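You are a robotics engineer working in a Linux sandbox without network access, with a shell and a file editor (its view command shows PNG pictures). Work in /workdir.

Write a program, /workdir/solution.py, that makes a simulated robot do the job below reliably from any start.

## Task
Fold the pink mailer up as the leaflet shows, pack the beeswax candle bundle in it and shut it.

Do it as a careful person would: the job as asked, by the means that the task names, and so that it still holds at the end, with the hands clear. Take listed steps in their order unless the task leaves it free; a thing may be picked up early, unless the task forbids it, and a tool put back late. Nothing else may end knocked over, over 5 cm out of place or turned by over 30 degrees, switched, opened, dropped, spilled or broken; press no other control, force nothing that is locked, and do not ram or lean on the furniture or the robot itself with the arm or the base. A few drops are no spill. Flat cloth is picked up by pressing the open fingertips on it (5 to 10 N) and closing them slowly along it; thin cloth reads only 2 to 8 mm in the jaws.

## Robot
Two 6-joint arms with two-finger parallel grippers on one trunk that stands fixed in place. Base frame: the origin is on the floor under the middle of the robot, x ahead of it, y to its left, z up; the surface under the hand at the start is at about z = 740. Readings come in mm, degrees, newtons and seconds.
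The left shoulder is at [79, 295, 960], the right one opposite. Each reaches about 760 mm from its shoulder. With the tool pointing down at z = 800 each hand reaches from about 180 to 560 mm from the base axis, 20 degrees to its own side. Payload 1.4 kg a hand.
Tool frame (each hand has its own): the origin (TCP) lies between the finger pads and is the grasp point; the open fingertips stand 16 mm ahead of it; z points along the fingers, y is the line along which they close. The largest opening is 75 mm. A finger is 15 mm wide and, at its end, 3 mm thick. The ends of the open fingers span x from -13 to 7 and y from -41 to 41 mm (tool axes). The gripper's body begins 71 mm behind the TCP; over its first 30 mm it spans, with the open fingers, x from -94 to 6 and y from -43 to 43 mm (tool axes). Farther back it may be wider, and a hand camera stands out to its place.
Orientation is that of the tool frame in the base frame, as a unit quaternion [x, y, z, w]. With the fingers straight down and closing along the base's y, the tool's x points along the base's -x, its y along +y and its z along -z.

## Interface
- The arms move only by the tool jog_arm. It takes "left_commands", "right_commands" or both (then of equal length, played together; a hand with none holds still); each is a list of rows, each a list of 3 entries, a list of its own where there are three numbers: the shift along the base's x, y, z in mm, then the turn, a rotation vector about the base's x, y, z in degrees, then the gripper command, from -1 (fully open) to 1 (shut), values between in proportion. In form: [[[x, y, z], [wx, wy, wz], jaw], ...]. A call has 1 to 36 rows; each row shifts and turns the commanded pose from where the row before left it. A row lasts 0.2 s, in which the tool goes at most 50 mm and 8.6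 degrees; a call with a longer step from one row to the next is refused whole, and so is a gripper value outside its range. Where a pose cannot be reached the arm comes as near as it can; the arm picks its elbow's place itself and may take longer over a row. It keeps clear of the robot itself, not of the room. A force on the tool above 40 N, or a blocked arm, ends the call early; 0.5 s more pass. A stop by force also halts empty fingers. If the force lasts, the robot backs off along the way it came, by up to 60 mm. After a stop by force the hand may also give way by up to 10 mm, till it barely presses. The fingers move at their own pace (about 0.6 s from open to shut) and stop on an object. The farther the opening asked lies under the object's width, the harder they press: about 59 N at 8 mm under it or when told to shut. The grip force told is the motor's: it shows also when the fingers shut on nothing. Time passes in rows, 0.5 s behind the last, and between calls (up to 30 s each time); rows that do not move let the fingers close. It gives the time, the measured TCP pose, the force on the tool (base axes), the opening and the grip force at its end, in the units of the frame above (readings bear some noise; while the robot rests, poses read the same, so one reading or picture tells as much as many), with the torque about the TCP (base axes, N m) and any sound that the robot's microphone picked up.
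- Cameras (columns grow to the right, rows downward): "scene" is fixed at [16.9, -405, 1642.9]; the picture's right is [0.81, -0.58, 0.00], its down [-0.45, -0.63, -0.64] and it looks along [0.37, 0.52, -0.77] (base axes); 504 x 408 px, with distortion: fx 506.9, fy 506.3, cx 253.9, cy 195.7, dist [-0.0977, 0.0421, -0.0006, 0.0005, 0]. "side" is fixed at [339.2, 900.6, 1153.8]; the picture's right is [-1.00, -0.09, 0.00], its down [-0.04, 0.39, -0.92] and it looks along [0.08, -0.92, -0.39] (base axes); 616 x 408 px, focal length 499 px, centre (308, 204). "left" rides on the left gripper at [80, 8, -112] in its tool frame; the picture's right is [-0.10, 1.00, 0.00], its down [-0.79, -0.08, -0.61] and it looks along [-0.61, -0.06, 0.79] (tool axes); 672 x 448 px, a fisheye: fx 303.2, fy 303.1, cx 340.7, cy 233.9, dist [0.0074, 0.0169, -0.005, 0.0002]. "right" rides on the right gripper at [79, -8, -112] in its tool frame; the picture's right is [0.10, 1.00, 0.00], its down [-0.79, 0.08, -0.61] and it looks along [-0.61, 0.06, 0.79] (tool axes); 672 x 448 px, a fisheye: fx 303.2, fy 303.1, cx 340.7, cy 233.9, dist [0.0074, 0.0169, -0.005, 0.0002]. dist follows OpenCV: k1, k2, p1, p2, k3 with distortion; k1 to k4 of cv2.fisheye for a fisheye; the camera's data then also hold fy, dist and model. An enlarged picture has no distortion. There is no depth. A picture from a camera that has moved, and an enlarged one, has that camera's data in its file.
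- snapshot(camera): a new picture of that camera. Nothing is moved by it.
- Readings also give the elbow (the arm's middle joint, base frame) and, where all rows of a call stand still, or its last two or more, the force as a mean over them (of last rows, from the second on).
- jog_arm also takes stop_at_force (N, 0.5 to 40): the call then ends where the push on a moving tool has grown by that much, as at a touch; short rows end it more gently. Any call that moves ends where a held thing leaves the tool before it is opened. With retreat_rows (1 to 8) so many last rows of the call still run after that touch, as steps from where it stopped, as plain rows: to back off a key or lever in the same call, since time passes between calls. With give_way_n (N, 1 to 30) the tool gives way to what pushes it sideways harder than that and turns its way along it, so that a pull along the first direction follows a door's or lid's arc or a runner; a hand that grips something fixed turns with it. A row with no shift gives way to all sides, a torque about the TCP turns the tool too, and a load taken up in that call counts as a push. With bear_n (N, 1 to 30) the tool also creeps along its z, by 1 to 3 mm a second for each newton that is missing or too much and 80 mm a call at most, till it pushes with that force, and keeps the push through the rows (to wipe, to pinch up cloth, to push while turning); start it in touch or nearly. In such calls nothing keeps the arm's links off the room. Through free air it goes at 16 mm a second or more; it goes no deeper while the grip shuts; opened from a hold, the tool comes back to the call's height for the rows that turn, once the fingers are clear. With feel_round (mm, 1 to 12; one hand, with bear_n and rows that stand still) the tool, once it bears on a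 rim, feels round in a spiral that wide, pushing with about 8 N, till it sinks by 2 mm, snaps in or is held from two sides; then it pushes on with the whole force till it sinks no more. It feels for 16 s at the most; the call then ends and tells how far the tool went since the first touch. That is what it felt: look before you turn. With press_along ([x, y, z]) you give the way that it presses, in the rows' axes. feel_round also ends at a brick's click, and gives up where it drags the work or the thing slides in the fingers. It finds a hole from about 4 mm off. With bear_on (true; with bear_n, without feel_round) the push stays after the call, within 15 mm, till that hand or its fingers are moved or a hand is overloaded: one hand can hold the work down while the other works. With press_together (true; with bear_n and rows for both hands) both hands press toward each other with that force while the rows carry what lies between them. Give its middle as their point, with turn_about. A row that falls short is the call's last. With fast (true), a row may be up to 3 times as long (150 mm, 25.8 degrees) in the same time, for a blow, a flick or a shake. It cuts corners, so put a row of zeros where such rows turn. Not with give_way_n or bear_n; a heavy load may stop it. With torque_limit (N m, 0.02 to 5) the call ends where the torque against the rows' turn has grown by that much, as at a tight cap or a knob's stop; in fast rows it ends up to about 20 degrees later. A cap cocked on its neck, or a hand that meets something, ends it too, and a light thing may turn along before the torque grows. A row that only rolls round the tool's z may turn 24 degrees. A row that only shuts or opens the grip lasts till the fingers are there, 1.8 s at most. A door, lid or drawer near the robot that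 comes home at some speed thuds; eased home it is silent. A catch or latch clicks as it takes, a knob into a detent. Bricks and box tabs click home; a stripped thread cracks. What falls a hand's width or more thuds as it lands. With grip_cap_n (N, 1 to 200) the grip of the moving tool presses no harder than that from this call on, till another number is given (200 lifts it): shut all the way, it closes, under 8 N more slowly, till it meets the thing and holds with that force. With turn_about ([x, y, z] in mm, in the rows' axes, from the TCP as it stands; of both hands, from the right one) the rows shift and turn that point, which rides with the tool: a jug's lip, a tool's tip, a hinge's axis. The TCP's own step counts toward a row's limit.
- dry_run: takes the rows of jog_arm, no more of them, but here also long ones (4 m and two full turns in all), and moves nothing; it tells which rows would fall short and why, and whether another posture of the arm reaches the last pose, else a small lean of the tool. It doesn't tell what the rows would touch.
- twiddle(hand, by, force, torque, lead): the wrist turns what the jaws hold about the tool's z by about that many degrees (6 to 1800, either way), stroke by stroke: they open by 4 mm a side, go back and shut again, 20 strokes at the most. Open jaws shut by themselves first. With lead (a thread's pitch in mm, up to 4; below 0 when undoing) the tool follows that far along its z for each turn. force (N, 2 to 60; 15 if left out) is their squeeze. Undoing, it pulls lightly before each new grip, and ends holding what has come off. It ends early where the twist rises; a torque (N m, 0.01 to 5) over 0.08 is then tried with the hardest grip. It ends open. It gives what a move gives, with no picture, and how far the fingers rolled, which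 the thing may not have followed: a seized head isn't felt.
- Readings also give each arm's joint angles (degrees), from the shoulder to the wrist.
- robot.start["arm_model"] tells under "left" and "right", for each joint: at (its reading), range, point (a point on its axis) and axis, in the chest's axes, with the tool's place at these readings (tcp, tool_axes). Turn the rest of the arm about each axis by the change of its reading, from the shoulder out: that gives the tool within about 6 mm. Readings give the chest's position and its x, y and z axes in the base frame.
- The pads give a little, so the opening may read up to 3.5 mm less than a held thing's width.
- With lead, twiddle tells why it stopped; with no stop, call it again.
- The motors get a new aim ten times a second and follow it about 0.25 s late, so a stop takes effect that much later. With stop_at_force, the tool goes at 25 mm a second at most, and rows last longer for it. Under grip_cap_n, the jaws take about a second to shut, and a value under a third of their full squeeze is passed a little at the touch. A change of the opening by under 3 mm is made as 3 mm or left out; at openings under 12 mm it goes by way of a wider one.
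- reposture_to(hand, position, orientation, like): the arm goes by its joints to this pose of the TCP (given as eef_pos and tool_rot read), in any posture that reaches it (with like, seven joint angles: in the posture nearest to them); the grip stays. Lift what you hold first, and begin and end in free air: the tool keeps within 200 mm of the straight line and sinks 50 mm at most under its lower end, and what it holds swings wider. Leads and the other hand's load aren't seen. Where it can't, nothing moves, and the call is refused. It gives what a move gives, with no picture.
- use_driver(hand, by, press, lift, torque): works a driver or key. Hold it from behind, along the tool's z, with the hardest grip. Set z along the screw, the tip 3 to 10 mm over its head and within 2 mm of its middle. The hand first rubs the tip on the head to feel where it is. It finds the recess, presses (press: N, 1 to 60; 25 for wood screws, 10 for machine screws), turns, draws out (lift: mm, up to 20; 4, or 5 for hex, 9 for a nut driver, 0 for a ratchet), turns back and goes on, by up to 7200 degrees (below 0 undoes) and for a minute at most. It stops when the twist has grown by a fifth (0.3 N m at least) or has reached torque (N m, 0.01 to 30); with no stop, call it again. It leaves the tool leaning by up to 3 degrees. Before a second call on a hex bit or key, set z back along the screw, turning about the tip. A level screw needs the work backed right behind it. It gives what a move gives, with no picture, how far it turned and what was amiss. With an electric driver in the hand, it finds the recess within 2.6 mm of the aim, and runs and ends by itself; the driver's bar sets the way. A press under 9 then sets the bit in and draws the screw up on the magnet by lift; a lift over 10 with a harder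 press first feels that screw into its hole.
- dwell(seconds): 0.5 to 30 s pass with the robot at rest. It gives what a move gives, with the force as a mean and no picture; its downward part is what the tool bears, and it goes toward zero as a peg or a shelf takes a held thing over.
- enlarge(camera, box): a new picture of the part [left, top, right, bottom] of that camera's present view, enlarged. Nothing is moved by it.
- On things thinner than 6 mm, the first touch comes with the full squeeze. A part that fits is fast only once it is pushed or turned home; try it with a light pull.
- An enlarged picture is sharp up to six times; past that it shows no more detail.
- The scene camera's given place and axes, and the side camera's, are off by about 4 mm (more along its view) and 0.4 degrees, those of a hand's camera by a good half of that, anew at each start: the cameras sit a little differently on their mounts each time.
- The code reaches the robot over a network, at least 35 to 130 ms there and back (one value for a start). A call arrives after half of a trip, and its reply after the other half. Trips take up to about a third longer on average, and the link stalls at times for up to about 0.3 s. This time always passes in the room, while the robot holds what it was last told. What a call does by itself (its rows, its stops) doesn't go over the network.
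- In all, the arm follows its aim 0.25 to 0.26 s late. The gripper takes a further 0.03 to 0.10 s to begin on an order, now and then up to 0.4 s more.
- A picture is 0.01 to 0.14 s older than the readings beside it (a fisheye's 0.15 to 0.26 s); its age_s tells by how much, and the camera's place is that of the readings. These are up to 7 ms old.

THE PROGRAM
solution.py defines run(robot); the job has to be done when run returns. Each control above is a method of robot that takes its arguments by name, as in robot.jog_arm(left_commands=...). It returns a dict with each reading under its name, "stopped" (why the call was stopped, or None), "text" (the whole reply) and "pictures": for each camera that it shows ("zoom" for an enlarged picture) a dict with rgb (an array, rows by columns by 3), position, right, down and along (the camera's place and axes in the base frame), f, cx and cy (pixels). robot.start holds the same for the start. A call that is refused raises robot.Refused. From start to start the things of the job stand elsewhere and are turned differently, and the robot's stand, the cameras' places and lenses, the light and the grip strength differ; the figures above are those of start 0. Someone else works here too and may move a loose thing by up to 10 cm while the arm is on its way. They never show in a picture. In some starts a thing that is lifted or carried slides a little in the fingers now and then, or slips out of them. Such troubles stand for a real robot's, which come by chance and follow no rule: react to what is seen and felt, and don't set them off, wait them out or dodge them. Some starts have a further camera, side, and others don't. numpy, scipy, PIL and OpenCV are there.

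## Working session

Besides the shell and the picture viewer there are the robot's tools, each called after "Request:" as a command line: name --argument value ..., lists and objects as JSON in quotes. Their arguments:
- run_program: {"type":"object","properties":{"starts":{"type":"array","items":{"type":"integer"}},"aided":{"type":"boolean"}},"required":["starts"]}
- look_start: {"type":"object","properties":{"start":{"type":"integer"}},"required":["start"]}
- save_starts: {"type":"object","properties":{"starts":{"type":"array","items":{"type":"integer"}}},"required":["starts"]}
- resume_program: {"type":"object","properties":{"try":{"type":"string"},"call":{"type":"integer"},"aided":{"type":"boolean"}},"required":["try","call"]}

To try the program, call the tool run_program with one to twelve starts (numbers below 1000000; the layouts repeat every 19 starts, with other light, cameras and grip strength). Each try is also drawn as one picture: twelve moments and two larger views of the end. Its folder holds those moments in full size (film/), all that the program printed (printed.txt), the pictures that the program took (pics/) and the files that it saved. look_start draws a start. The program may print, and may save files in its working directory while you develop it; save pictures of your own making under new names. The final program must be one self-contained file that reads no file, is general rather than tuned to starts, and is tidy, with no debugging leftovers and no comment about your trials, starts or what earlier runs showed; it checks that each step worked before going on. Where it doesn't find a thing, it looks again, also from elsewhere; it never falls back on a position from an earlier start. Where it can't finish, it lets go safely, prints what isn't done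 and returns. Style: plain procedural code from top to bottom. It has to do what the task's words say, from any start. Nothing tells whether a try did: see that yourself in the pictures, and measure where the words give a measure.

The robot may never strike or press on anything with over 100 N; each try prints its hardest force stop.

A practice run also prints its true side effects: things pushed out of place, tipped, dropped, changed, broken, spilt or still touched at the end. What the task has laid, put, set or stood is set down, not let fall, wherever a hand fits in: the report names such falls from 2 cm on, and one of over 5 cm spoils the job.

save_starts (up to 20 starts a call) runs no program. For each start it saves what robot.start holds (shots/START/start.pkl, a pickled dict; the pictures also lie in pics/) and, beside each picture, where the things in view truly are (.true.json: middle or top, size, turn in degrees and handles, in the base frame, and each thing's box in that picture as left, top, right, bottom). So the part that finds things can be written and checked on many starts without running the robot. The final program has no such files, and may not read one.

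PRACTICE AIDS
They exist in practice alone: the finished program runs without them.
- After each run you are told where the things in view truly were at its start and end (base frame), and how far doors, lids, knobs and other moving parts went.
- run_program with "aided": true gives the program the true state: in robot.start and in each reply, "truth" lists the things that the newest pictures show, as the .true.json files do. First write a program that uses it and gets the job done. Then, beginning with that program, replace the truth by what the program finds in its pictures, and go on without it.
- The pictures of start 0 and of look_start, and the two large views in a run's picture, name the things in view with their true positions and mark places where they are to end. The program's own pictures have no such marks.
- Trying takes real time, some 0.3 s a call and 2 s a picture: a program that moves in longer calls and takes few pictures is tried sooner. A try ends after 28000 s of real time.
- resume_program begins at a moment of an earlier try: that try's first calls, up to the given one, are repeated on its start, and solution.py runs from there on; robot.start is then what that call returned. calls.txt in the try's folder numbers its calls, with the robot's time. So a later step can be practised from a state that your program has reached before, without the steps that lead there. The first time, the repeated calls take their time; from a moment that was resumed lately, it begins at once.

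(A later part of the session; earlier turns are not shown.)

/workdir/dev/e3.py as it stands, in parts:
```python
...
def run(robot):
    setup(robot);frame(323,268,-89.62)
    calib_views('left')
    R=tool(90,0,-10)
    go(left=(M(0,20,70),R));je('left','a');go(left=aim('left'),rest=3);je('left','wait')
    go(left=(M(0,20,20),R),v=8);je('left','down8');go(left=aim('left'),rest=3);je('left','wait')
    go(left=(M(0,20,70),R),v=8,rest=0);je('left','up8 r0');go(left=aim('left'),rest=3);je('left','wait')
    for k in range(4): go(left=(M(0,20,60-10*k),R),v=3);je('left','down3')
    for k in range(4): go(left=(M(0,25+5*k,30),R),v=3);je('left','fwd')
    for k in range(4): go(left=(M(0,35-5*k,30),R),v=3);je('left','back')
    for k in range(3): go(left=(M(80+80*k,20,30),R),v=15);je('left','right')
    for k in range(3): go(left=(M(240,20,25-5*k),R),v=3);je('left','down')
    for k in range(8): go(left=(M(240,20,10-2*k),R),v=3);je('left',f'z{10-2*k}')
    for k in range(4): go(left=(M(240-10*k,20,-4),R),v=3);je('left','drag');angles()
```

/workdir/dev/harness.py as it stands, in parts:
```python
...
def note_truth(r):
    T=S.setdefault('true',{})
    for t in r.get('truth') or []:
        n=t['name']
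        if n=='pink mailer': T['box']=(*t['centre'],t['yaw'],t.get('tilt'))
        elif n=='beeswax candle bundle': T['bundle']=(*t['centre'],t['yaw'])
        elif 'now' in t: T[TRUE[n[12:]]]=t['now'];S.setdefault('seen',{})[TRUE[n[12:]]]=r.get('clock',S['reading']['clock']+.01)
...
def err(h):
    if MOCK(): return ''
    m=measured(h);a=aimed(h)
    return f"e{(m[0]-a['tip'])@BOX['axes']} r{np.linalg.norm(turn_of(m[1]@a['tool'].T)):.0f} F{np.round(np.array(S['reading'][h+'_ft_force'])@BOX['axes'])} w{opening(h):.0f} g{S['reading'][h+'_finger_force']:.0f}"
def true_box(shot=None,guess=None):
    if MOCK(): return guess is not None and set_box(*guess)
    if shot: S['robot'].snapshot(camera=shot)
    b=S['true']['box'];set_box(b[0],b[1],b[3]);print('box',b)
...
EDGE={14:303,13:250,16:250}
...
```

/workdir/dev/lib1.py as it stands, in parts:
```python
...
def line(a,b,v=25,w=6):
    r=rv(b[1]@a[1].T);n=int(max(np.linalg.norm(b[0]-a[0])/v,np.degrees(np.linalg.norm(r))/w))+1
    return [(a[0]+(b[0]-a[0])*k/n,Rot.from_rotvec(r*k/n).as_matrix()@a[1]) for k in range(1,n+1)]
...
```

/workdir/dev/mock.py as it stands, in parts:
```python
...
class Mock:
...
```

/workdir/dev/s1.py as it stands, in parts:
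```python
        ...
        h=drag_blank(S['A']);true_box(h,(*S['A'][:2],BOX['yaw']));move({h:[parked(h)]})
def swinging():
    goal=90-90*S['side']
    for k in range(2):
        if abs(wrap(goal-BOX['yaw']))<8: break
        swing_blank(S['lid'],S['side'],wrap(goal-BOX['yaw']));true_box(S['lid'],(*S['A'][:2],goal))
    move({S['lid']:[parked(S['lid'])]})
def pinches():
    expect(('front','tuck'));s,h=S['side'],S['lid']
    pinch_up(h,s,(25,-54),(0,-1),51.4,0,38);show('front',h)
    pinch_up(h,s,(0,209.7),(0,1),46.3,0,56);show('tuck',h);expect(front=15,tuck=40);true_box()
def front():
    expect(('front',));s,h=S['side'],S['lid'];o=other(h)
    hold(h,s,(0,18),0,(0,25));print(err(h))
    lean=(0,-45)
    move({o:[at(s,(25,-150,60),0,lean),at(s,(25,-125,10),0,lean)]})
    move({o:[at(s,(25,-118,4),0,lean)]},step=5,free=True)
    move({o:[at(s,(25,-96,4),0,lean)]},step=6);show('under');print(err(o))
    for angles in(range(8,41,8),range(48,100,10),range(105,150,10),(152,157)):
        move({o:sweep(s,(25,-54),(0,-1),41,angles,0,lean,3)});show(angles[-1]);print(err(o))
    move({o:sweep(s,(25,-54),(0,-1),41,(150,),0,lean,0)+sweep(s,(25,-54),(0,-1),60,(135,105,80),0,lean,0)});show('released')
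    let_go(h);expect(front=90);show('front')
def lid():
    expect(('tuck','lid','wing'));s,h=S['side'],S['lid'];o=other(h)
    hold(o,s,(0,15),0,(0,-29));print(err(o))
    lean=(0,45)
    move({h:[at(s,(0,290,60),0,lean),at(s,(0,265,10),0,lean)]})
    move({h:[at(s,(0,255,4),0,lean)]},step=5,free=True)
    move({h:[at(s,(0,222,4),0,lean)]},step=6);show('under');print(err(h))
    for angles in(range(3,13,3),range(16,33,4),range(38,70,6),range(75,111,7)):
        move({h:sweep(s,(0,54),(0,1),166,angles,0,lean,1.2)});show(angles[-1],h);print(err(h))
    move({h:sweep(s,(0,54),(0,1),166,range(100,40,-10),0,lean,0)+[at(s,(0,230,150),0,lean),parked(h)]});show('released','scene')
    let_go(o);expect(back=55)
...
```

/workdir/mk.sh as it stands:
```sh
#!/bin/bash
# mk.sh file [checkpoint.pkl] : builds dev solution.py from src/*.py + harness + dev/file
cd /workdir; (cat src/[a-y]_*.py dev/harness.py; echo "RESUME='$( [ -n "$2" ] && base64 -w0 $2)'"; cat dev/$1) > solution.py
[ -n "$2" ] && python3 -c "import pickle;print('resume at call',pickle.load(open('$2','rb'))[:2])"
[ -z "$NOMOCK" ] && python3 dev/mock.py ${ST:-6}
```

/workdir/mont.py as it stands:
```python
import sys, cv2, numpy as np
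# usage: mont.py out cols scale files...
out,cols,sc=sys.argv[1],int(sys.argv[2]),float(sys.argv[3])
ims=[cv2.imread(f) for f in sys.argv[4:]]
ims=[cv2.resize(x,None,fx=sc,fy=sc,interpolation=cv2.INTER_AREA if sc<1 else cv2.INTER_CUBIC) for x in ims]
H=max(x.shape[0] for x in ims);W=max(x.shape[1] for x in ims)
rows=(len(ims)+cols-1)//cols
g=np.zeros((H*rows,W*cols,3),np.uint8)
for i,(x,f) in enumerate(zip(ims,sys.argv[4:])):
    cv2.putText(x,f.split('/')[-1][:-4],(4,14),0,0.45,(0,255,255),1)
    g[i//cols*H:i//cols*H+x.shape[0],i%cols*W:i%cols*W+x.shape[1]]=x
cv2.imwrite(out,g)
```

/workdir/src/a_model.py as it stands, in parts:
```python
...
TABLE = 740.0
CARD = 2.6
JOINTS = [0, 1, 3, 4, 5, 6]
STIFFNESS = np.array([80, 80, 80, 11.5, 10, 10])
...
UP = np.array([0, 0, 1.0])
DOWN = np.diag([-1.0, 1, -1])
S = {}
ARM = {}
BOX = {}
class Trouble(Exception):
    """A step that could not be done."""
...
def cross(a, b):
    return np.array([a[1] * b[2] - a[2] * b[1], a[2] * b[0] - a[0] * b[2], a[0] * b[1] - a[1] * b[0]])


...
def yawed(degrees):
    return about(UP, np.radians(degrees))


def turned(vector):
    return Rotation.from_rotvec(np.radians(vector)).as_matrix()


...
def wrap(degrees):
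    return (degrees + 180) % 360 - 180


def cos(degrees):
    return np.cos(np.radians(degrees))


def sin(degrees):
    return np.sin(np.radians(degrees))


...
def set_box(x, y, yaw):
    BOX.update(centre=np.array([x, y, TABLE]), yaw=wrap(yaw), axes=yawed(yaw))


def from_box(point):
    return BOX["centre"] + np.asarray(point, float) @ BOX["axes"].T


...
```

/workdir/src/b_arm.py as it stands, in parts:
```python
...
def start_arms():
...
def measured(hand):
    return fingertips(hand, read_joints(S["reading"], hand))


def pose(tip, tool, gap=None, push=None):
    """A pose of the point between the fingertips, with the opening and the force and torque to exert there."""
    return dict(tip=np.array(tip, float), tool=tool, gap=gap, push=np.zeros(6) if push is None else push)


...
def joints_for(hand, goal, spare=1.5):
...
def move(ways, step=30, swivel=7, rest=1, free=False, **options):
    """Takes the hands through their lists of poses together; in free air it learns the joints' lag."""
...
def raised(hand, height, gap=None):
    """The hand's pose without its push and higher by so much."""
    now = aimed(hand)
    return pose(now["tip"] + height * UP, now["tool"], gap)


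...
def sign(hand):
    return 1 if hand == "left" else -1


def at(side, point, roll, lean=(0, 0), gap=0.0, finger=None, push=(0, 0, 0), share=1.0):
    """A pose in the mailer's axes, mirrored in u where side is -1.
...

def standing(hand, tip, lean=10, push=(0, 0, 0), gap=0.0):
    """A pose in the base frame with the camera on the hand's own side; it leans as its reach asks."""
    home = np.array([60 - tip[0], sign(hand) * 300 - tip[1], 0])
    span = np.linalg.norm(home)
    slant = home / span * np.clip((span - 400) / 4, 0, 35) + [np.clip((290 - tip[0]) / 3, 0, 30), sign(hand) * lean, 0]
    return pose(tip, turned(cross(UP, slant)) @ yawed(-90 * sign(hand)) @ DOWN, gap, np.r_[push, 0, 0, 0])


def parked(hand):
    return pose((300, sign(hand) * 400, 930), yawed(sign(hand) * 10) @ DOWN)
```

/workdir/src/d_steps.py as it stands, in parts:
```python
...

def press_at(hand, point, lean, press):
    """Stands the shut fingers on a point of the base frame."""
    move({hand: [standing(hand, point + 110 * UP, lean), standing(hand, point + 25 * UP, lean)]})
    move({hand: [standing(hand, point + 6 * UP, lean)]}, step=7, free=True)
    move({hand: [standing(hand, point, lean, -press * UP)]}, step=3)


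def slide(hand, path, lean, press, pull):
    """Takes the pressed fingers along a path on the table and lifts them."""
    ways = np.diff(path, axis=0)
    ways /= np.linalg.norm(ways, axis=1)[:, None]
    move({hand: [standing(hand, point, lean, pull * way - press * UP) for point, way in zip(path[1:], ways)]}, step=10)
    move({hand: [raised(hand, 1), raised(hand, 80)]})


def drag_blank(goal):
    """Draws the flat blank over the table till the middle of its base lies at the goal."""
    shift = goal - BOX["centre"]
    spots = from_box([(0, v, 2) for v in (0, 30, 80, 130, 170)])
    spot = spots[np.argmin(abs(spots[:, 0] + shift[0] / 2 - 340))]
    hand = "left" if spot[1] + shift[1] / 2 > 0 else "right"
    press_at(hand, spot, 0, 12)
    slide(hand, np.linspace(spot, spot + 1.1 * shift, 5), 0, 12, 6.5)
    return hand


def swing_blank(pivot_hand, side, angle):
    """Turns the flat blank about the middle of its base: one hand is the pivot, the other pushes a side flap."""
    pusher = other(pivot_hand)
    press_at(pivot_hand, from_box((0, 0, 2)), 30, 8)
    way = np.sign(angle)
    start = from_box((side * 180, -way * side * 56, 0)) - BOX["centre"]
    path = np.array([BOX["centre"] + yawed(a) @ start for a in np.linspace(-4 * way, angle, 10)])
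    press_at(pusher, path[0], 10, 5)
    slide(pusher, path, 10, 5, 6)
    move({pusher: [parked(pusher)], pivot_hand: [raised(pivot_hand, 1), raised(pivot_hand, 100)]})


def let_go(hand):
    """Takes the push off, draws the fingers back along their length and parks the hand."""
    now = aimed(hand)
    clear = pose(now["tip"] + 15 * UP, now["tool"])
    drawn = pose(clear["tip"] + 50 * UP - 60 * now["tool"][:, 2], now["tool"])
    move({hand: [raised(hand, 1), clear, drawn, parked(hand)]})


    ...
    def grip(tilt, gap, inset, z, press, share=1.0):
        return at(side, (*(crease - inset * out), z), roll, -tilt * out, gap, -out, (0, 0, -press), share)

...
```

View /workdir/runs/042_start6/film.png

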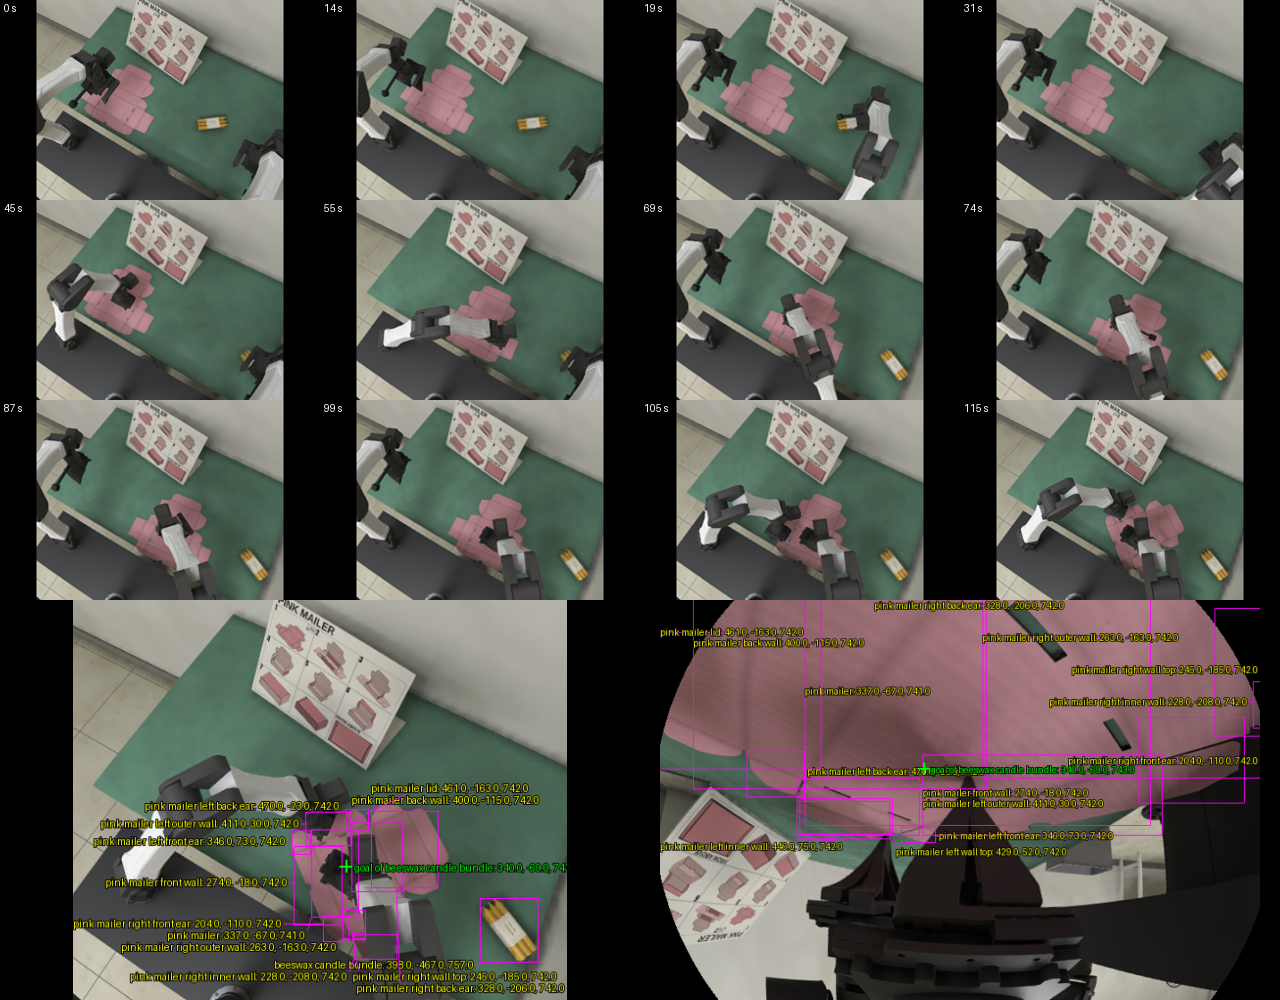

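```bash
cd /workdir
python3 - <<'EOF'
import re
s=open('src/d_steps.py').read()
a=s.index('def swing_blank');b=s.index('def let_go')
s=s[:a]+'''def swing_blank(angle, station):
    """Turns the flat blank by up to that angle, pushing the edge that leaves it nearest to the station."""
    flip, options = np.array([np.sign(angle), 1, 1]), []
    for spot, way in (((180, -52, 0), (0, 1, 0)), ((-180, 52, 0), (0, -1, 0)), ((127, 171, 0), (-1, 0, 0)),
                      ((80, 222, 0), (-1, 0, 0)), ((-143, -74, 0), (1, 0, 0))):
        spot, way = spot * flip, way * flip
        pivot = from_box(BALANCE + cross(UP, way) * GYRATION ** 2 / cross(spot - BALANCE, way)[2])
        for turn in np.array([1, 0.75, 0.5, 0.25]) * np.clip(angle, -60, 60):
            arc = [pivot + yawed(a) @ (from_box(spot - 4 * way) - pivot) for a in np.linspace(0, turn, 7)]
            path = np.array([from_box(spot - 22 * way), *arc])
            end = pivot + yawed(turn) @ (BOX["centre"] - pivot)
            for hand in ARM:
                span = np.hypot(path[:, 0] - 60, path[:, 1] - sign(hand) * 300)
                if path[:, 0].min() > max(210, BOX["brink"] + 25) and span.max() < 550:
                    options.append((np.linalg.norm(end - station) - 4 * abs(turn) + span.max() / 20, hand, path))
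    if not options:
        raise Trouble("no edge of the blank is within reach")
    hand, path = min(options, key=lambda option: option[0])[1:]
    press_at(hand, path[0], 4)
    slide(hand, path, 4, 2.5)
    return hand


'''+s[b:]
s=s.replace("def press_at(hand, point, lean, press):","def press_at(hand, point, press):").replace("def slide(hand, path, lean, press, pull):","def slide(hand, path, press, pull):")
s=s.replace("standing(hand, point + 110 * UP, lean), standing(hand, point + 25 * UP, lean)","standing(hand, point + 70 * UP), standing(hand, point + 25 * UP)").replace("standing(hand, point + 6 * UP, lean)","standing(hand, point + 6 * UP)").replace("standing(hand, point, lean, ","standing(hand, point, ")
s=s.replace("press_at(hand, spot, 0, 12)","press_at(hand, spot, 12)").replace("5), 0, 12, 6.5)","5), 12, 6.5)").replace("raised(hand, 1), raised(hand, 80)]})\n\n\ndef drag","raised(hand, 1), raised(hand, 50)]})\n\n\ndef drag")
open('src/d_steps.py','w').write(s)
s=open('src/b_arm.py').read()
s=s.replace("def standing(hand, tip, lean=10, push","def standing(hand, tip, push").replace("sign(hand) * lean, 0]","0, 0]")
open('src/b_arm.py','w').write(s)
s=open('src/a_model.py').read()
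s=s.replace("JOINTS =","BALANCE = np.array([0, 55.0, 0])\nGYRATION = 135.0\nJOINTS =",1)
open('src/a_model.py','w').write(s)
s=open('dev/s1.py').read()
a=s.index('def swinging');b=s.index('def pinches')
s=s[:a]+'''def swinging():
    goal=90-90*S['side'];BOX['brink']=EDGE.get(S['layout'],200)
    for k in range(7):
        a=wrap(goal-BOX['yaw']);d=np.linalg.norm(S['A']-BOX['centre'])
        if abs(a)<7 and d<20: break
        if abs(a)<7 or d>70: h=drag_blank(S['A']);g=(*S['A'][:2],BOX['yaw'])
        else: h=swing_blank(a,S['A']);g=(*S['A'][:2],BOX['yaw']+np.clip(a,-45,45))
        print(h,err(h));true_box(h,g);move({h:[parked(h)]})
'''+s[b:]
open('dev/s1.py','w').write(s)
EOF
./mk.sh s1.py runs/042_start6/ck_cal_other.pkl | cut -c1-300
```

```text
resume at call (43, 'cal_other')
mock ok 227
pinches: r table 4 [ 0 229 23]
lid: l beam 16 [-0 15 2]; l front 4 tip[-0 15 2]@[-14 -58 56]; l left front ear 5 tip[-0 15 2]@[-94 -58 56]; hands 18 [301 -75 742][300 -57 897]
```

```bash
cd /workdir; sed -i 's/hold(h,s,(0,18),0,(0,25))/hold(h,s,(25,18),0,(0,25))/; s/hold(o,s,(0,15),0,(0,-29))/hold(o,s,(25,18),0,(0,-29))/; s/at(s,(0,2\([0-9][0-9]\),/at(s,(25,2\1,/g; s/sweep(s,(0,54)/sweep(s,(25,54)/g; s/range(75,111,7)/range(75,104,7)/' dev/s1.py; ./mk.sh s1.py runs/042_start6/ck_cal_other.pkl | cut -c1-300
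```

```text
resume at call (43, 'cal_other')
mock ok 227
pinches: r table 4 [ 0 229 23]
lid: l front 3 tip[-25 18  2]@[-94 -55 55]; l left front ear 4 tip[-25 18  2]@[-94 -55 55]
```

Request:
resume_program --try "042_start6" --call 43 --aided true

```text
start 6: the program crashed; ended at 219 s after 53 calls; force stops 0; side effects: mailer is still touched; picture: runs/043_start6/film.png
truly, at the start (base frame, mm): pink mailer middle [323.0, 268.0, 741.0], turned -90.0 degrees; beeswax candle bundle middle [485.0, -208.0, 757.0], turned -54.0 degrees; pink mailer inside top [327.0, 268.0, 743.0], turned -90.0 degrees; pink mailer front wall middle [244.0, 267.0, 741.0], turned to 0.0 degrees (shut 90.0, open 0.0); pink mailer left front ear middle [244.0, 383.0, 741.0], turned to -0.0 degrees (shut 90.0, open 0.0); pink mailer left outer wall middle [322.0, 389.0, 741.0], turned to -0.0 degrees (shut 90.0, open 0.0); pink mailer back wall middle [403.0, 268.0, 741.0], turned to -0.0 degrees (shut 90.0, open 0.0); pink mailer right front ear middle [246.0, 151.0, 741.0], turned to -0.0 degrees (shut 90.0, open 0.0); pink mailer left wall top middle [322.0, 418.0, 741.0], turned to 0.0 degrees (shut 90.0, open 0.0); pink mailer right outer wall middle [324.0, 146.0, 741.0], turned to -0.0 degrees (shut 90.0, open 0.0); pink mailer left back ear middle [400.0, 384.0, 741.0], turned to 0.0 degrees (shut 90.0, open 0.0); pink mailer left inner wall middle [322.0, 446.0, 741.0], turned to 0.0 degrees (shut 90.0, open 0.0); pink mailer right wall top middle [324.0, 117.0, 741.0], turned to 0.0 degrees (shut 90.0, open 0.0); pink mailer right back ear middle [402.0, 152.0, 741.0], turned to 0.0 degrees (shut 90.0, open 0.0); pink mailer right inner wall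 middle [324.0, 89.0, 741.0], turned to 0.0 degrees (shut 90.0, open 0.0); pink mailer lid middle [481.0, 269.0, 741.0], turned to -0.0 degrees (shut 90.0, open 0.0)
truly, at the end (base frame, mm): pink mailer middle [244.0, -81.0, 742.0], turned -168.0 degrees; beeswax candle bundle middle [398.0, -467.0, 757.0], turned 63.0 degrees; pink mailer inside top [245.0, -85.0, 743.0], turned -168.0 degrees; pink mailer front wall middle [227.0, -3.0, 742.0], turned to 0.5 degrees (shut 90.0, open 0.0); pink mailer left front ear middle [341.0, 20.0, 742.0], turned to 0.1 degrees (shut 90.0, open 0.0); pink mailer left outer wall middle [363.0, -55.0, 742.0], turned to 0.0 degrees (shut 90.0, open 0.0); pink mailer right front ear middle [114.0, -29.0, 742.0], turned to 0.5 degrees (shut 90.0, open 0.0); pink mailer left wall top middle [391.0, -49.0, 742.0], turned to 0.4 degrees (shut 90.0, open 0.0); pink mailer back wall middle [261.0, -159.0, 742.0], turned to -0.0 degrees (shut 90.0, open 0.0); pink mailer right outer wall middle [126.0, -107.0, 741.0], turned to -1.0 degrees (shut 90.0, open 0.0); pink mailer left inner wall middle [419.0, -43.0, 742.0], turned to 0.6 degrees (shut 90.0, open 0.0); pink mailer left back ear middle [374.0, -132.0, 742.0], turned to 0.4 degrees (shut 90.0, open 0.0); pink mailer right wall top middle [97.0, -113.0, 741.0], turned to -0.0 degrees (shut 90.0, open 0.0); pink mailer right back ear middle [148.0, -182.0, 742.0], turned to 0.2 degrees (shut 90.0, open 0.0); pink mailer right inner wall middle [70.0, -119.0, 740.0], turned to 0.1 degrees (shut 90.0, open 0.0); pink mailer lid middle [278.0, -235.0, 741.0], turned to 0.0 degrees (shut 90.0, open 0.0)
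truly, parts that move: pink mailer front wall turns from 90 (shut) to 0 (open) degrees: 0 at the start, 0 to 0.5 on the way, 0.5 at the end; pink mailer left front ear turns from 90 (shut) to 0 (open) degrees: -0 at the start, -0 to 0.1 on the way, 0.1 at the end; pink mailer left outer wall turns from 90 (shut) to 0 (open) degrees: -0 at the start, -0 to 0.8 on the way, 0 at the end; pink mailer back wall turns from 90 (shut) to 0 (open) degrees: -0 at the start, -0.1 to 0.8 on the way, -0 at the end; pink mailer right front ear turns from 90 (shut) to 0 (open) degrees: -0 at the start, -0 to 0.7 on the way, 0.5 at the end; pink mailer left wall top turns from 90 (shut) to 0 (open) degrees: 0 at the start, 0 to 1 on the way, 0.4 at the end; pink mailer right outer wall turns from 90 (shut) to 0 (open) degrees: -0 at the start, -1.1 to -0 on the way, -1 at the end; pink mailer left back ear turns from 90 (shut) to 0 (open) degrees: 0 at the start, 0 to 0.4 on the way, 0.4 at the end
right e[-1.7  1.1  1.7] r0 F[-0. -1. -2.] w0 g46
box (260.0, -28.0, 742.0, -112.0, 0)
right e[-3.1 10.   5.5] r2 F[ 1.  1. -2.] w0 g46
box (232.0, -98.0, 741.0, -165.0, 0)
right e[-6.6 -1.   3.8] r1 F[-1.  0. -2.] w0 g46
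box (301.0, -60.0, 742.0, -154.0, 0)
right e[-4.   2.5  4.5] r1 F[ 0.  0. -2.] w0 g46
box (250.0, -88.0, 742.0, -170.0, 0)
right e[-3.7  2.2  2.3] r1 F[-0. -0. -3.] w0 g46
box (227.0, -108.0, 742.0, -174.0, 0)
right e[-4.8 -1.2  4.1] r1 F[-0.  0. -2.] w0 g46
box (297.0, -57.0, 742.0, -166.0, 0)
right e[-4.2  3.9  4.7] r1 F[-0.  0. -3.] w0 g46
box (244.0, -81.0, 742.0, -168.0, 0)
== swinging call 93
  !! 219.2 ["right hand out of reach, approached as far as the arm can: row 4 (row 4: the arm would meet the robot's body; short by 8.0 mm and 0.0 degrees)"]
Traceback (most recent call last):
  File "solution.py", line 678, in run
    def run(robot): stages(robot,first,cal_left,bundle,dragging,cal_other,swinging,pinches,front,lid)
                    ~~~~~~^^^^^^^^^^^^^^^^^^^^^^^^^^^^^^^^^^^^^^^^^^^^^^^^^^^^^^^^^^^^^^^^^^^^^^^^^^^
  File "solution.py", line 611, in stages
    S['stage']=f.__name__;f()
                          ~^^
  File "solution.py", line 654, in pinches
    pinch_up(h,s,(25,-54),(0,-1),51.4,0,38);show('front',h)
    ~~~~~~~~^^^^^^^^^^^^^^^^^^^^^^^^^^^^^^^
  File "solution.py", line 496, in pinch_up
    move({hand: [grip(-2, 75, inset, 3, 0), grip(-2, 75, inset, 1, 25, 0.6)]}, step=3)
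    ~~~~^^^^^^^^^^^^^^^^^^^^^^^^^^^^^^^^^^^^^^^^^^^^^^^^^^^^^^^^^^^^^^^^^^^^^^^^^^^^^^
  File "solution.py", line 291, in move
    raise Trouble(f"a move was stopped: {reading['stopped'] or 'out of reach'}")
<run_path>.Trouble: a move was stopped: out of reach
```

```bash
cd /workdir; ls runs/043_start6/film runs/043_start6/pics | head -40; python3 mont.py m.png 4 0.8 runs/043_start6/film/*.png
```

```text
runs/043_start6/film:
00_0s.png
01_19s.png
02_31s.png
03_55s.png
04_69s.png
05_87s.png
06_99s.png
07_125s.png
08_139s.png
09_169s.png
10_190s.png
11_219s.png

runs/043_start6/pics:
066_right.json
066_right.png
076_right.json
076_right.png
085_right.json
085_right.png
094_right.json
094_right.png
102_right.json
102_right.png
111_right.json
111_right.png
119_right.json
119_right.png
```

View /workdir/m.png

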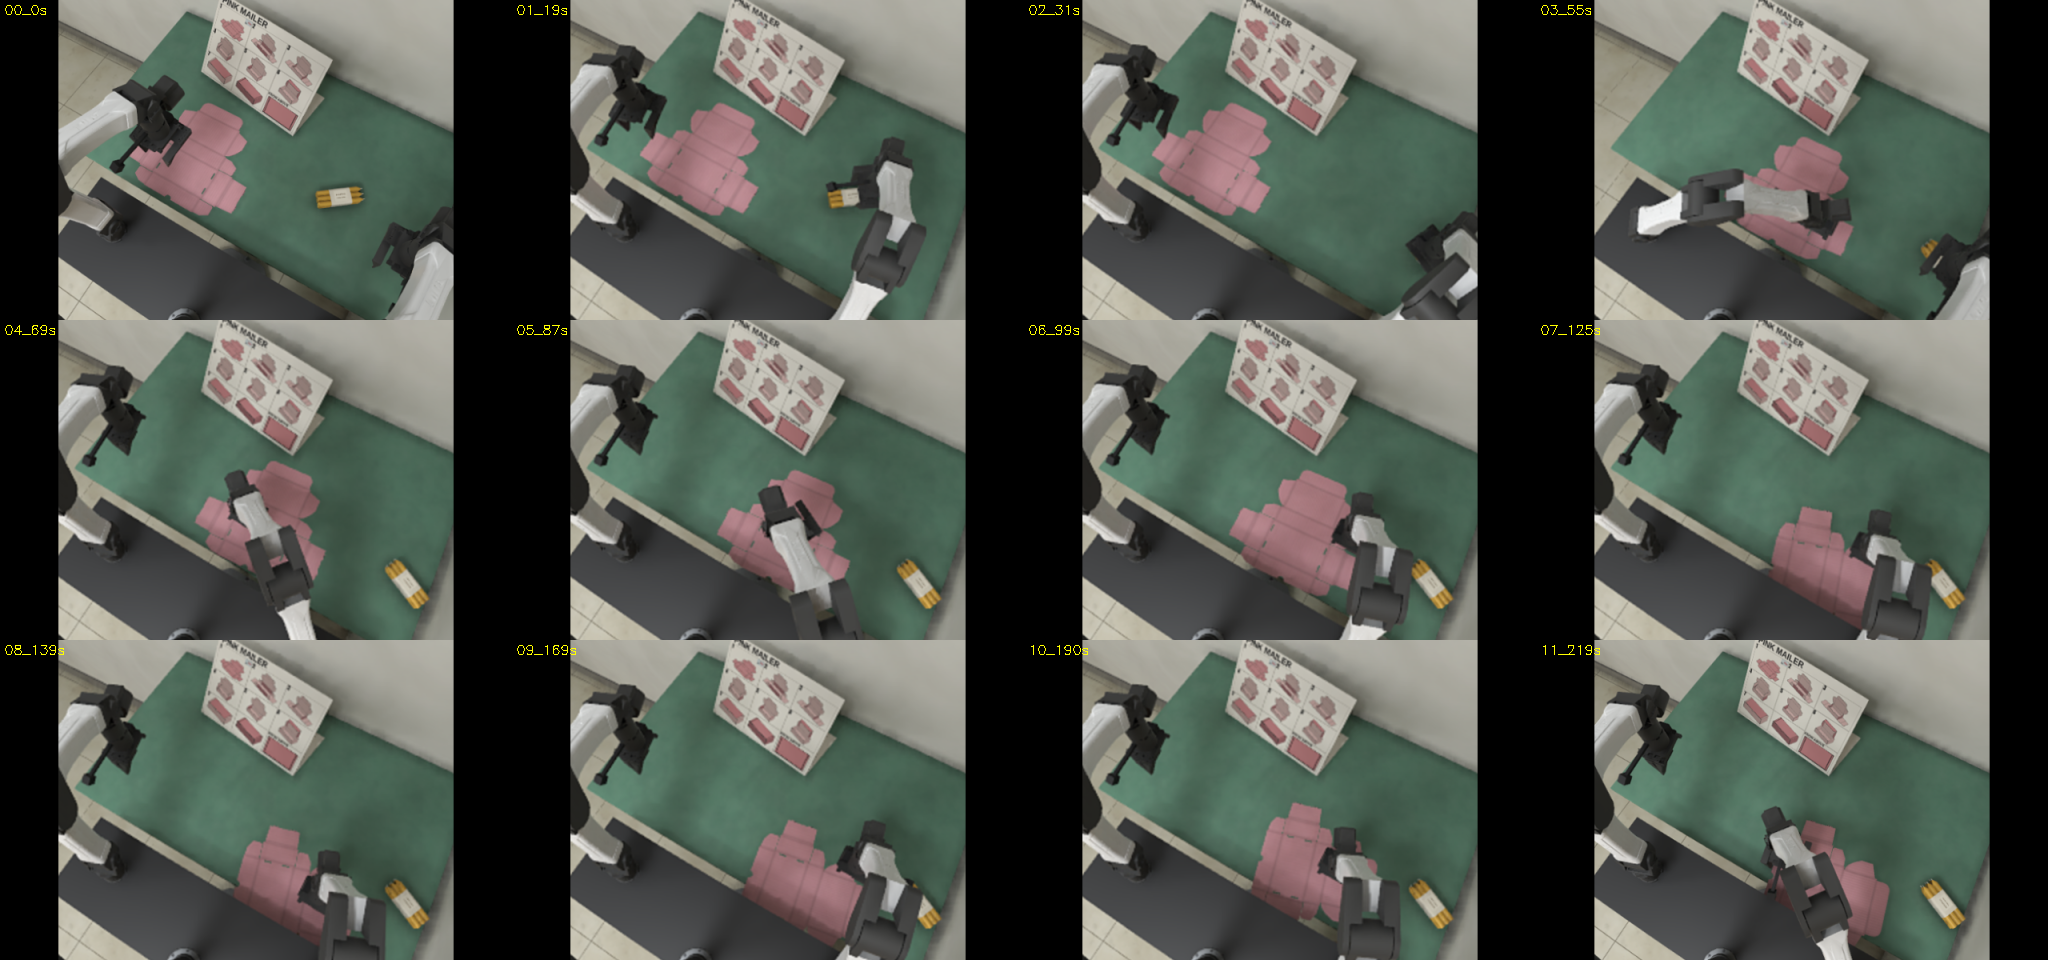

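```bash
cd /workdir
python3 - <<'EOF'
s=open('src/b_arm.py').read()
a=s.index('def standing');b=s.index('def parked')
s=s[:a]+'''def standing(hand, tip, heading, way=np.zeros(3), push=(0, 0, 0)):
    """Shut fingers on a point of the base frame; they trail the way they go, and lean as the reach asks."""
    home = np.array([60 - tip[0], sign(hand) * 300 - tip[1], 0])
    span = np.linalg.norm(home)
    slant = home / span * np.clip((span - 410) / 4, 0, 35) + [np.clip((300 - tip[0]) / 2.5, 0, 40), 0, 0] - 15 * way
    return pose(tip, turned(cross(UP, slant)) @ yawed(heading) @ DOWN, 0.0, np.r_[push, 0, 0, 0])


def within_reach(hand, goal):
    """Whether the joints allow a pose with some degrees to spare and the hand keeps clear of the trunk's beam."""
    x, y, z = (goal["tip"] + HAND_CORNERS @ goal["tool"].T).T
    clear = np.hypot(np.maximum(x - 150, 0), np.maximum(abs(z - 875) - 45, 0)).min() > 35
    return clear and joints_for(hand, goal, 5) is not None


'''+s[b:]
open('src/b_arm.py','w').write(s)
s=open('src/a_model.py').read()
s=s.replace("\nS = {}","""HAND_CORNERS = np.array([(x, y * k, z) for k in (-1, 1) for x, y, z in (
    (0, 38, 0), (-94, 50, -65), (6, 50, -65), (-94, 43, -100), (104, 22, -120), (104, 22, -155), (-73, 29, -150),
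    (-73, 29, -215), (-15, 29, -215))])

S = {}""",1)
open('src/a_model.py','w').write(s)
s=open('src/d_steps.py').read()
a=s.index('def press_at');b=s.index('def let_go')
s=s[:a]+'''def stroke(hand, path, press, trail):
    """The poses that take pressed fingers along a path on the table, flat side first, or None out of reach."""
    ways = np.gradient(path, axis=0)
    ways /= np.linalg.norm(ways, axis=1)[:, None]
    rear = np.degrees(np.arctan2(*-ways.mean(0)[1::-1]))
    for heading in rear + np.array([0, 30, -30, 60, -60, 90, -90, 120, -120]):
        goals = [standing(hand, point, heading, trail * way, press * (0.55 * way - UP)) for point, way in zip(path, ways)]
        above = [pose(goal["tip"] + 60 * UP, goal["tool"]) for goal in (goals[0], goals[-1])]
        if all(within_reach(hand, goal) for goal in above + goals):
            return goals
    return None


def slide(hand, goals):
    """Sets the fingers down at the first of these poses, takes them through the others and lifts them."""
    tip, tool, push = goals[0]["tip"], goals[0]["tool"], goals[0]["push"]
    move({hand: [pose(tip + 60 * UP, tool, 0), pose(tip + 25 * UP, tool)]})
    move({hand: [pose(tip + 6 * UP, tool)]}, step=7, free=True)
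    move({hand: [pose(tip, tool, push=push * [0, 0, 1, 0, 0, 0])]}, step=3)
    print('z', end=' ')
    for k in range(1, len(goals), 2):
        print((measured(hand)[0][2] - TABLE).round(1), end=' ')
        move({hand: goals[k:k + 2]}, step=10)
    print((measured(hand)[0][2] - TABLE).round(1), err(hand))
    move({hand: [raised(hand, 1), raised(hand, 60)]})


def drag_blank(station):
    """Draws the flat blank over the table toward the station, pressing on its middle line."""
    shift = 1.1 * (station - BOX["centre"])
    spots = from_box([(0, v, 2) for v in (0, 30, 80, 130, 170)])
    for part in (1, 0.6, 0.3):
        for spot in spots[np.argsort(abs(spots[:, 0] + shift[0] / 2 - 350))]:
            hand = "left" if spot[1] + part * shift[1] / 2 > 0 else "right"
            goals = stroke(hand, np.linspace(spot, spot + part * shift, 5), 12, 0)
            if goals:
                slide(hand, goals)
                return hand
    raise Trouble("the blank lies out of reach")


def swing_blank(angle, station):
    """Turns the flat blank by up to that angle, pushing the edge that leaves it nearest to the station."""
    flip, options = np.array([np.sign(angle), 1, 1]), []
    for spot, way in (((180, -52, 0), (0, 1, 0)), ((-180, 52, 0), (0, -1, 0)), ((127, 171, 0), (-1, 0, 0)),
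                      ((80, 222, 0), (-1, 0, 0)), ((-143, -74, 0), (1, 0, 0))):
        spot, way = spot * flip, way * flip
        pivot = from_box(BALANCE + cross(UP, way) * GYRATION ** 2 / cross(spot - BALANCE, way)[2])
        for turn in np.array([1, 0.75, 0.5, 0.25]) * np.clip(angle, -60, 60):
            arc = [pivot + yawed(a) @ (from_box(spot - 4 * way) - pivot) for a in np.linspace(0, turn, 6)]
            path = np.array([from_box(spot - 22 * way), *arc])
            end = pivot + yawed(turn) @ (BOX["centre"] - pivot)
            if path[:, 0].min() > BOX["brink"] + 25:
                options.append((np.linalg.norm(end - station) - 4 * abs(turn), path, spot, turn, end))
    for cost, path, spot, turn, end in sorted(options, key=lambda option: option[0]):
        for hand in sorted(ARM, key=lambda hand: -sign(hand) * path[:, 1].mean()):
            goals = stroke(hand, path, 9, 1)
            if goals:
                print('swing', hand, spot, turn, end)
                slide(hand, goals)
                return hand
    raise Trouble("no edge of the blank is within reach")


'''+s[b:]
open('src/d_steps.py','w').write(s)
s=open('dev/s1.py').read()
s=s.replace("print(h,err(h));true_box","true_box")
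s=s.replace("for k in range(7):\n        a=wrap","for k in range(8):\n        a=wrap").replace("if abs(a)<7 and d<20: break","if abs(a)<7 and d<20: return")
s=s.replace("true_box(h,g);move({h:[parked(h)]})\n","true_box(h,g);move({h:[parked(h)]})\n    raise Trouble('not placed')\n")
open('dev/s1.py','w').write(s)
EOF
./mk.sh s1.py runs/042_start6/ck_cal_other.pkl | cut -c1-300
```

```text
resume at call (43, 'cal_other')
mock ok 233
pinches: r table 4 [ 0 229 23]
lid: l front 3 tip[-25 18  2]@[-94 -55 55]; l left front ear 4 tip[-25 18  2]@[-94 -55 55]
```

Request:
resume_program --try "042_start6" --call 43 --aided true

```text
start 6: the program crashed; ended at 105 s after 5 calls; force stops 1, the hardest at 40 N; side effects: none; picture: runs/044_start6/film.png
truly, at the start (base frame, mm): pink mailer middle [323.0, 268.0, 741.0], turned -90.0 degrees; beeswax candle bundle middle [485.0, -208.0, 757.0], turned -54.0 degrees; pink mailer inside top [327.0, 268.0, 743.0], turned -90.0 degrees; pink mailer front wall middle [244.0, 267.0, 741.0], turned to 0.0 degrees (shut 90.0, open 0.0); pink mailer left front ear middle [244.0, 383.0, 741.0], turned to -0.0 degrees (shut 90.0, open 0.0); pink mailer left outer wall middle [322.0, 389.0, 741.0], turned to -0.0 degrees (shut 90.0, open 0.0); pink mailer back wall middle [403.0, 268.0, 741.0], turned to -0.0 degrees (shut 90.0, open 0.0); pink mailer right front ear middle [246.0, 151.0, 741.0], turned to -0.0 degrees (shut 90.0, open 0.0); pink mailer left wall top middle [322.0, 418.0, 741.0], turned to 0.0 degrees (shut 90.0, open 0.0); pink mailer right outer wall middle [324.0, 146.0, 741.0], turned to -0.0 degrees (shut 90.0, open 0.0); pink mailer left back ear middle [400.0, 384.0, 741.0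], turned to 0.0 degrees (shut 90.0, open 0.0); pink mailer left inner wall middle [322.0, 446.0, 741.0], turned to 0.0 degrees (shut 90.0, open 0.0); pink mailer right wall top middle [324.0, 117.0, 741.0], turned to 0.0 degrees (shut 90.0, open 0.0); pink mailer right back ear middle [402.0, 152.0, 741.0], turned to 0.0 degrees (shut 90.0, open 0.0); pink mailer right inner wall middle [324.0, 89.0, 741.0], turned to 0.0 degrees (shut 90.0, open 0.0); pink mailer lid middle [481.0, 269.0, 741.0], turned to -0.0 degrees (shut 90.0, open 0.0)
truly, at the end (base frame, mm): pink mailer middle [288.0, -81.0, 742.0], turned -100.0 degrees; beeswax candle bundle middle [398.0, -467.0, 757.0], turned 63.0 degrees; pink mailer inside top [292.0, -81.0, 743.0], turned -100.0 degrees; pink mailer left lid wing middle [462.0, -6.0, 742.0], turned to 0.1 degrees (shut 90.0, open 0.0); pink mailer tuck flap middle [516.0, -120.0, 742.0], turned to 0.1 degrees (shut 90.0, open 0.0); pink mailer lid middle [443.0, -107.0, 742.0], turned to -0.0 degrees (shut 90.0, open 0.0); pink mailer left back ear middle [385.0, 20.0, 742.0], turned to 0.3 degrees (shut 90.0, open 0.0); pink mailer back wall middle [367.0, -94.0, 742.0], turned to -0.0 degrees (shut 90.0, open 0.0); pink mailer right lid wing middle [427.0, -209.0, 742.0], turned to 0.1 degrees (shut 90.0, open 0.0); pink mailer left outer wall middle [308.0, 39.0, 742.0], turned to 0.0 degrees (shut 90.0, open 0.0); pink mailer left wall top middle [313.0, 68.0, 742.0], turned to 0.0 degrees (shut 90.0, open 0.0); pink mailer left inner wall middle [318.0, 96.0, 742.0], turned to 0.0 degrees (shut 90.0, open 0.0); pink mailer right back ear middle [346.0, -208.0, 742.0], turned to 0.1 degrees (shut 90.0, open 0.0); pink mailer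 left front ear middle [230.0, 47.0, 742.0], turned to 0.1 degrees (shut 90.0, open 0.0); pink mailer right outer wall middle [268.0, -200.0, 742.0], turned to 0.0 degrees (shut 90.0, open 0.0); pink mailer front wall middle [210.0, -67.0, 742.0], turned to 0.3 degrees (shut 90.0, open 0.0)
truly, parts that move: pink mailer front wall turns from 90 (shut) to 0 (open) degrees: 0 at the start, 0 to 0.3 on the way, 0.3 at the end; pink mailer left front ear turns from 90 (shut) to 0 (open) degrees: -0 at the start, -0 to 0.1 on the way, 0.1 at the end; pink mailer left outer wall turns from 90 (shut) to 0 (open) degrees: -0 at the start, -0 to 0.2 on the way, 0 at the end; pink mailer back wall turns from 90 (shut) to 0 (open) degrees: -0 at the start, -0 to -0 on the way, -0 at the end; pink mailer right front ear turns from 90 (shut) to 0 (open) degrees: -0 at the start, -0 to -0 on the way, 0 at the end; pink mailer left wall top turns from 90 (shut) to 0 (open) degrees: 0 at the start, 0 to 0 on the way, 0 at the end; pink mailer right outer wall turns from 90 (shut) to 0 (open) degrees: -0 at the start, -0 to -0 on the way, 0 at the end; pink mailer left back ear turns from 90 (shut) to 0 (open) degrees: 0 at the start, 0 to 0.3 on the way, 0.3 at the end
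swing right [-80. 222.   0.] -60.0 [ 275.1 -113.1  740. ]
z 0.3 1.8   !! 104.8 ['stopped in row 5 (right hand): the force on the tool passed its limit at 40 N (the readings are from after the stop); the commanded pose is now the measured one']
Traceback (most recent call last):
  File "solution.py", line 704, in run
    def run(robot): stages(robot,first,cal_left,bundle,dragging,cal_other,swinging,pinches,front,lid)
                    ~~~~~~^^^^^^^^^^^^^^^^^^^^^^^^^^^^^^^^^^^^^^^^^^^^^^^^^^^^^^^^^^^^^^^^^^^^^^^^^^^
  File "solution.py", line 636, in stages
    S['stage']=f.__name__;f()
                          ~^^
  File "solution.py", line 675, in swinging
    else: h=swing_blank(a,S['A']);g=(*S['A'][:2],BOX['yaw']+np.clip(a,-45,45))
            ~~~~~~~~~~~^^^^^^^^^^
  File "solution.py", line 498, in swing_blank
    slide(hand, goals)
    ~~~~~^^^^^^^^^^^^^
  File "solution.py", line 461, in slide
    move({hand: goals[k:k + 2]}, step=10)
    ~~~~^^^^^^^^^^^^^^^^^^^^^^^^^^^^^^^^^
  File "solution.py", line 294, in move
    raise Trouble(f"a move was stopped: {reading['stopped'] or 'out of reach'}")
<run_path>.Trouble: a move was stopped: stopped in row 5 (right hand): the force on the tool passed its limit at 40 N (the readings are from after the stop); the commanded pose is now the measured one
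```

```bash
cd /workdir
python3 - <<'EOF'
s=open('src/d_steps.py').read()
a=s.index('def swing_blank');b=s.index('def let_go')
s=s[:a]+s[b:]
s+='''

def on_flap(side, crease, out, radius, angle, roll, gap=None, lift=0):
    """Fingers in line with a flap that stands at that angle, their tips at that distance from its crease."""
    point = (*(crease + radius * cos(angle) * out), CARD / 2 + radius * sin(angle) + lift)
    return at(side, point, roll, (90 - angle) * out, gap)


def scoop_poses(side, crease, out, length, roll, angle):
    """The way of the open fingers round a flap raised by that angle, and on as they shut and stand it up."""
    edge = np.array([length * cos(angle), length * sin(angle)])
    depth = min(18, (edge[1] - 6) / cos(30))
    goals = []
    for back, wide, gap in ((70, 12, 50), (25, 12, 50), (-depth, 10, 50), (-depth, 0, 30)):
        reach, z = edge + back * np.array([sin(30), cos(30)]) + (wide - gap / 2) * np.array([cos(30), -sin(30)])
        goals.append(at(side, (*(crease + reach * out), z + 1.5), roll, 30 * out, gap))
    return goals + [on_flap(side, crease, out, length - depth, a, roll, 0, 2) for a in (60, 90)]


def carry_poses(grip, goal):
    """The poses that take a grip on the mailer along as the mailer goes to a new place (x, y, yaw)."""
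    turn = wrap(goal[2] - BOX["yaw"])
    end = np.array([*goal[:2], TABLE]) + yawed(turn) @ (grip["tip"] - BOX["centre"])
    return [pose(grip["tip"] + part * (end - grip["tip"]), yawed(part * turn) @ grip["tool"]) for part in np.linspace(0, 1, 7)]
'''
open('src/d_steps.py','w').write(s)
EOF
cat > dev/an7.py <<'EOF'
import sys,numpy as np
sys.path.insert(0,'/workdir/dev');sys.argv=['x','6']
import mock as M;so=M.so
H={'wing':((84.6,171),42.6),'bear':((92.4,74),50.8)}
for st in range(19):
    m=M.Mock(st);so.S.update(robot=m,reading=m.start);so.start_arms();so.note_truth(m.start);b=so.S['true']['box'];so.set_box(b[0],b[1],b[3])
    A=(max(300,so.EDGE.get(st,0)+80),60,0);o=[]
    for n,(c,L) in H.items():
      for side in(1,-1):
        for hand in('left','right'):
          for roll in(90,-90):
            c=np.array(c);out=np.array([1.,0])
            P=[so.at(side,(*(c-i*out),z),roll,-t*out,g,-out) for t,g,i,z in((0,75,25,70),(-2,75,25,1),(50,45,5,1))]
            G=so.scoop_poses(side,c,out,L,roll,25);C=so.carry_poses(G[-1],A)
            f=[all(so.within_reach(hand,p) for p in Q) for Q in(P,G,C)]
            if f[0] and f[1]: o.append(f"{'R' if side>0 else 'L'}{n}/{hand[0]}{roll:+d}"+('' if f[2] else f"({sum(so.within_reach(hand,p) for p in C)})"))
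    print(st,b[:2],b[3],' '.join(o))
EOF
NOMOCK=1 ./mk.sh s1.py; python3 dev/an7.py
```

```text
0 (445.0, 175.0) -23.0 
1 (233.0, 217.0) -117.0 Rwing/l+90 Lbear/l+90(3)
2 (309.0, 56.0) -139.0 
3 (312.0, 102.0) -91.0 Lbear/l+90(6)
4 (276.0, 292.0) -75.0 Lwing/l+90(6)
5 (352.0, 92.0) -106.0 Lbear/l+90(6)
6 (323.0, 268.0) -90.0 Lbear/l+90(6)
7 (303.0, -69.0) -13.0 
8 (385.0, 165.0) -70.0 
9 (312.0, 97.0) -147.0 
10 (328.0, 188.0) -145.0 
11 (322.0, 77.0) -67.0 
12 (264.0, 147.0) -96.0 Lwing/l+90(6) Lbear/l+90(4)
13 (398.0, 123.0) -82.0 
14 (479.0, 18.0) -118.0 
15 (269.0, 149.0) -49.0 
16 (386.0, 48.0) -59.0 
17 (321.0, 130.0) -59.0 
18 (388.0, 251.0) -62.0 Lbear/l+90(6)
```

```bash
cd /workdir; cat > dev/an8.py <<'EOF'
import sys,numpy as np
sys.path.insert(0,'/workdir/dev');sys.argv=['x','6']
import mock as M;so=M.so
m=M.Mock(6);so.S.update(robot=m,reading=m.start);so.start_arms();print(np.degrees(so.ARM['left']['chain']['range']).round().T)
# map of wing-crease world positions where pinch+scoop is feasible, per outward heading
c=np.array([84.6,171]);L=42.6;out=np.array([1.,0]);ys=range(420,-141,-40);xs=range(520,219,-30)
T={}
for yaw in(-147,-120,-90,-60,-30,0):
    for x in xs:
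        r=''
        for y in ys:
            w=so.yawed(yaw)@[*c,0];so.set_box(x-w[0],y-w[1],yaw);k='.'
            for roll in(90,-90):
                P=[so.at(1,(*(c-i*out),z),roll,-t*out,g,-out) for t,g,i,z in((0,75,25,50),(-2,75,25,1),(50,45,5,1))]
                G=so.scoop_poses(1,c,out,L,roll,25)[1:]
                p,g=(all(so.within_reach('left',p) for p in Q) for Q in(P,G))
                if p and g: k='#' if roll>0 else '@';break
                if p: k='p'
                elif g and k=='.': k='g'
            r+=k
        T.setdefault(x,[]).append(r)
print('y 420..-140; yaw -147 -120 -90 -60 -30 0')
for x in xs: print(x,' | '.join(T[x]))
EOF
python3 dev/an8.py
```

```text
[[-148.  -88.    2.  -88.    2. -118.]
 [ 173.  118.  175.   88.  178.  118.]]
y 420..-140; yaw -147 -120 -90 -60 -30 0
520 gggggggg....... | gggggggg....... | ggg.ppp........ | pppppppp....... | ppppppppp...... | pppppppppp.....
490 ggggggggg...... | gggggggg....... | ggg##pppp...... | ppppppppppp.... | ppppppppppp.... | pppppppppp.....
460 ggggggggggg.... | ggggggggg...... | gg####pppp..... | pppppppppppp... | pppppppppppp... | ppppppppppp....
430 ggggggggggg.... | gggggg####p.... | g######pppp.... | ###pppppppppp.. | ppppppppppppp.. | pppppppppppp...
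400 gggggggggggg... | ggggg#####pp... | g#######pppp... | #####pppppppp.. | pppppppppppppp. | pppppppppppp...
370 ggggggggggggg.. | ggg#######ppp.. | ########ppppp.. | ######pppppppp. | ###ppppppppppp. | ppppppppppppp..
340 .......ppp..... | ..ppppppppppp.. | #########ppppp. | #######ppppppp. | gggggg......... | gggggggg.......
310 ..ppppppppppp.. | .ppppppppppppp. | #########ppppp. | gggggggg....... | gggggggg....... | ggggggggg......
280 .ppppppppppppp. | ............... | ..............p | ............... | ggggggggg...... | gggggggggg.....
250 ............... | ............... | ............... | ............... | ............... | ggggggggggg....
220 ............... | ............... | ............... | ............... | ............... | ...............
```

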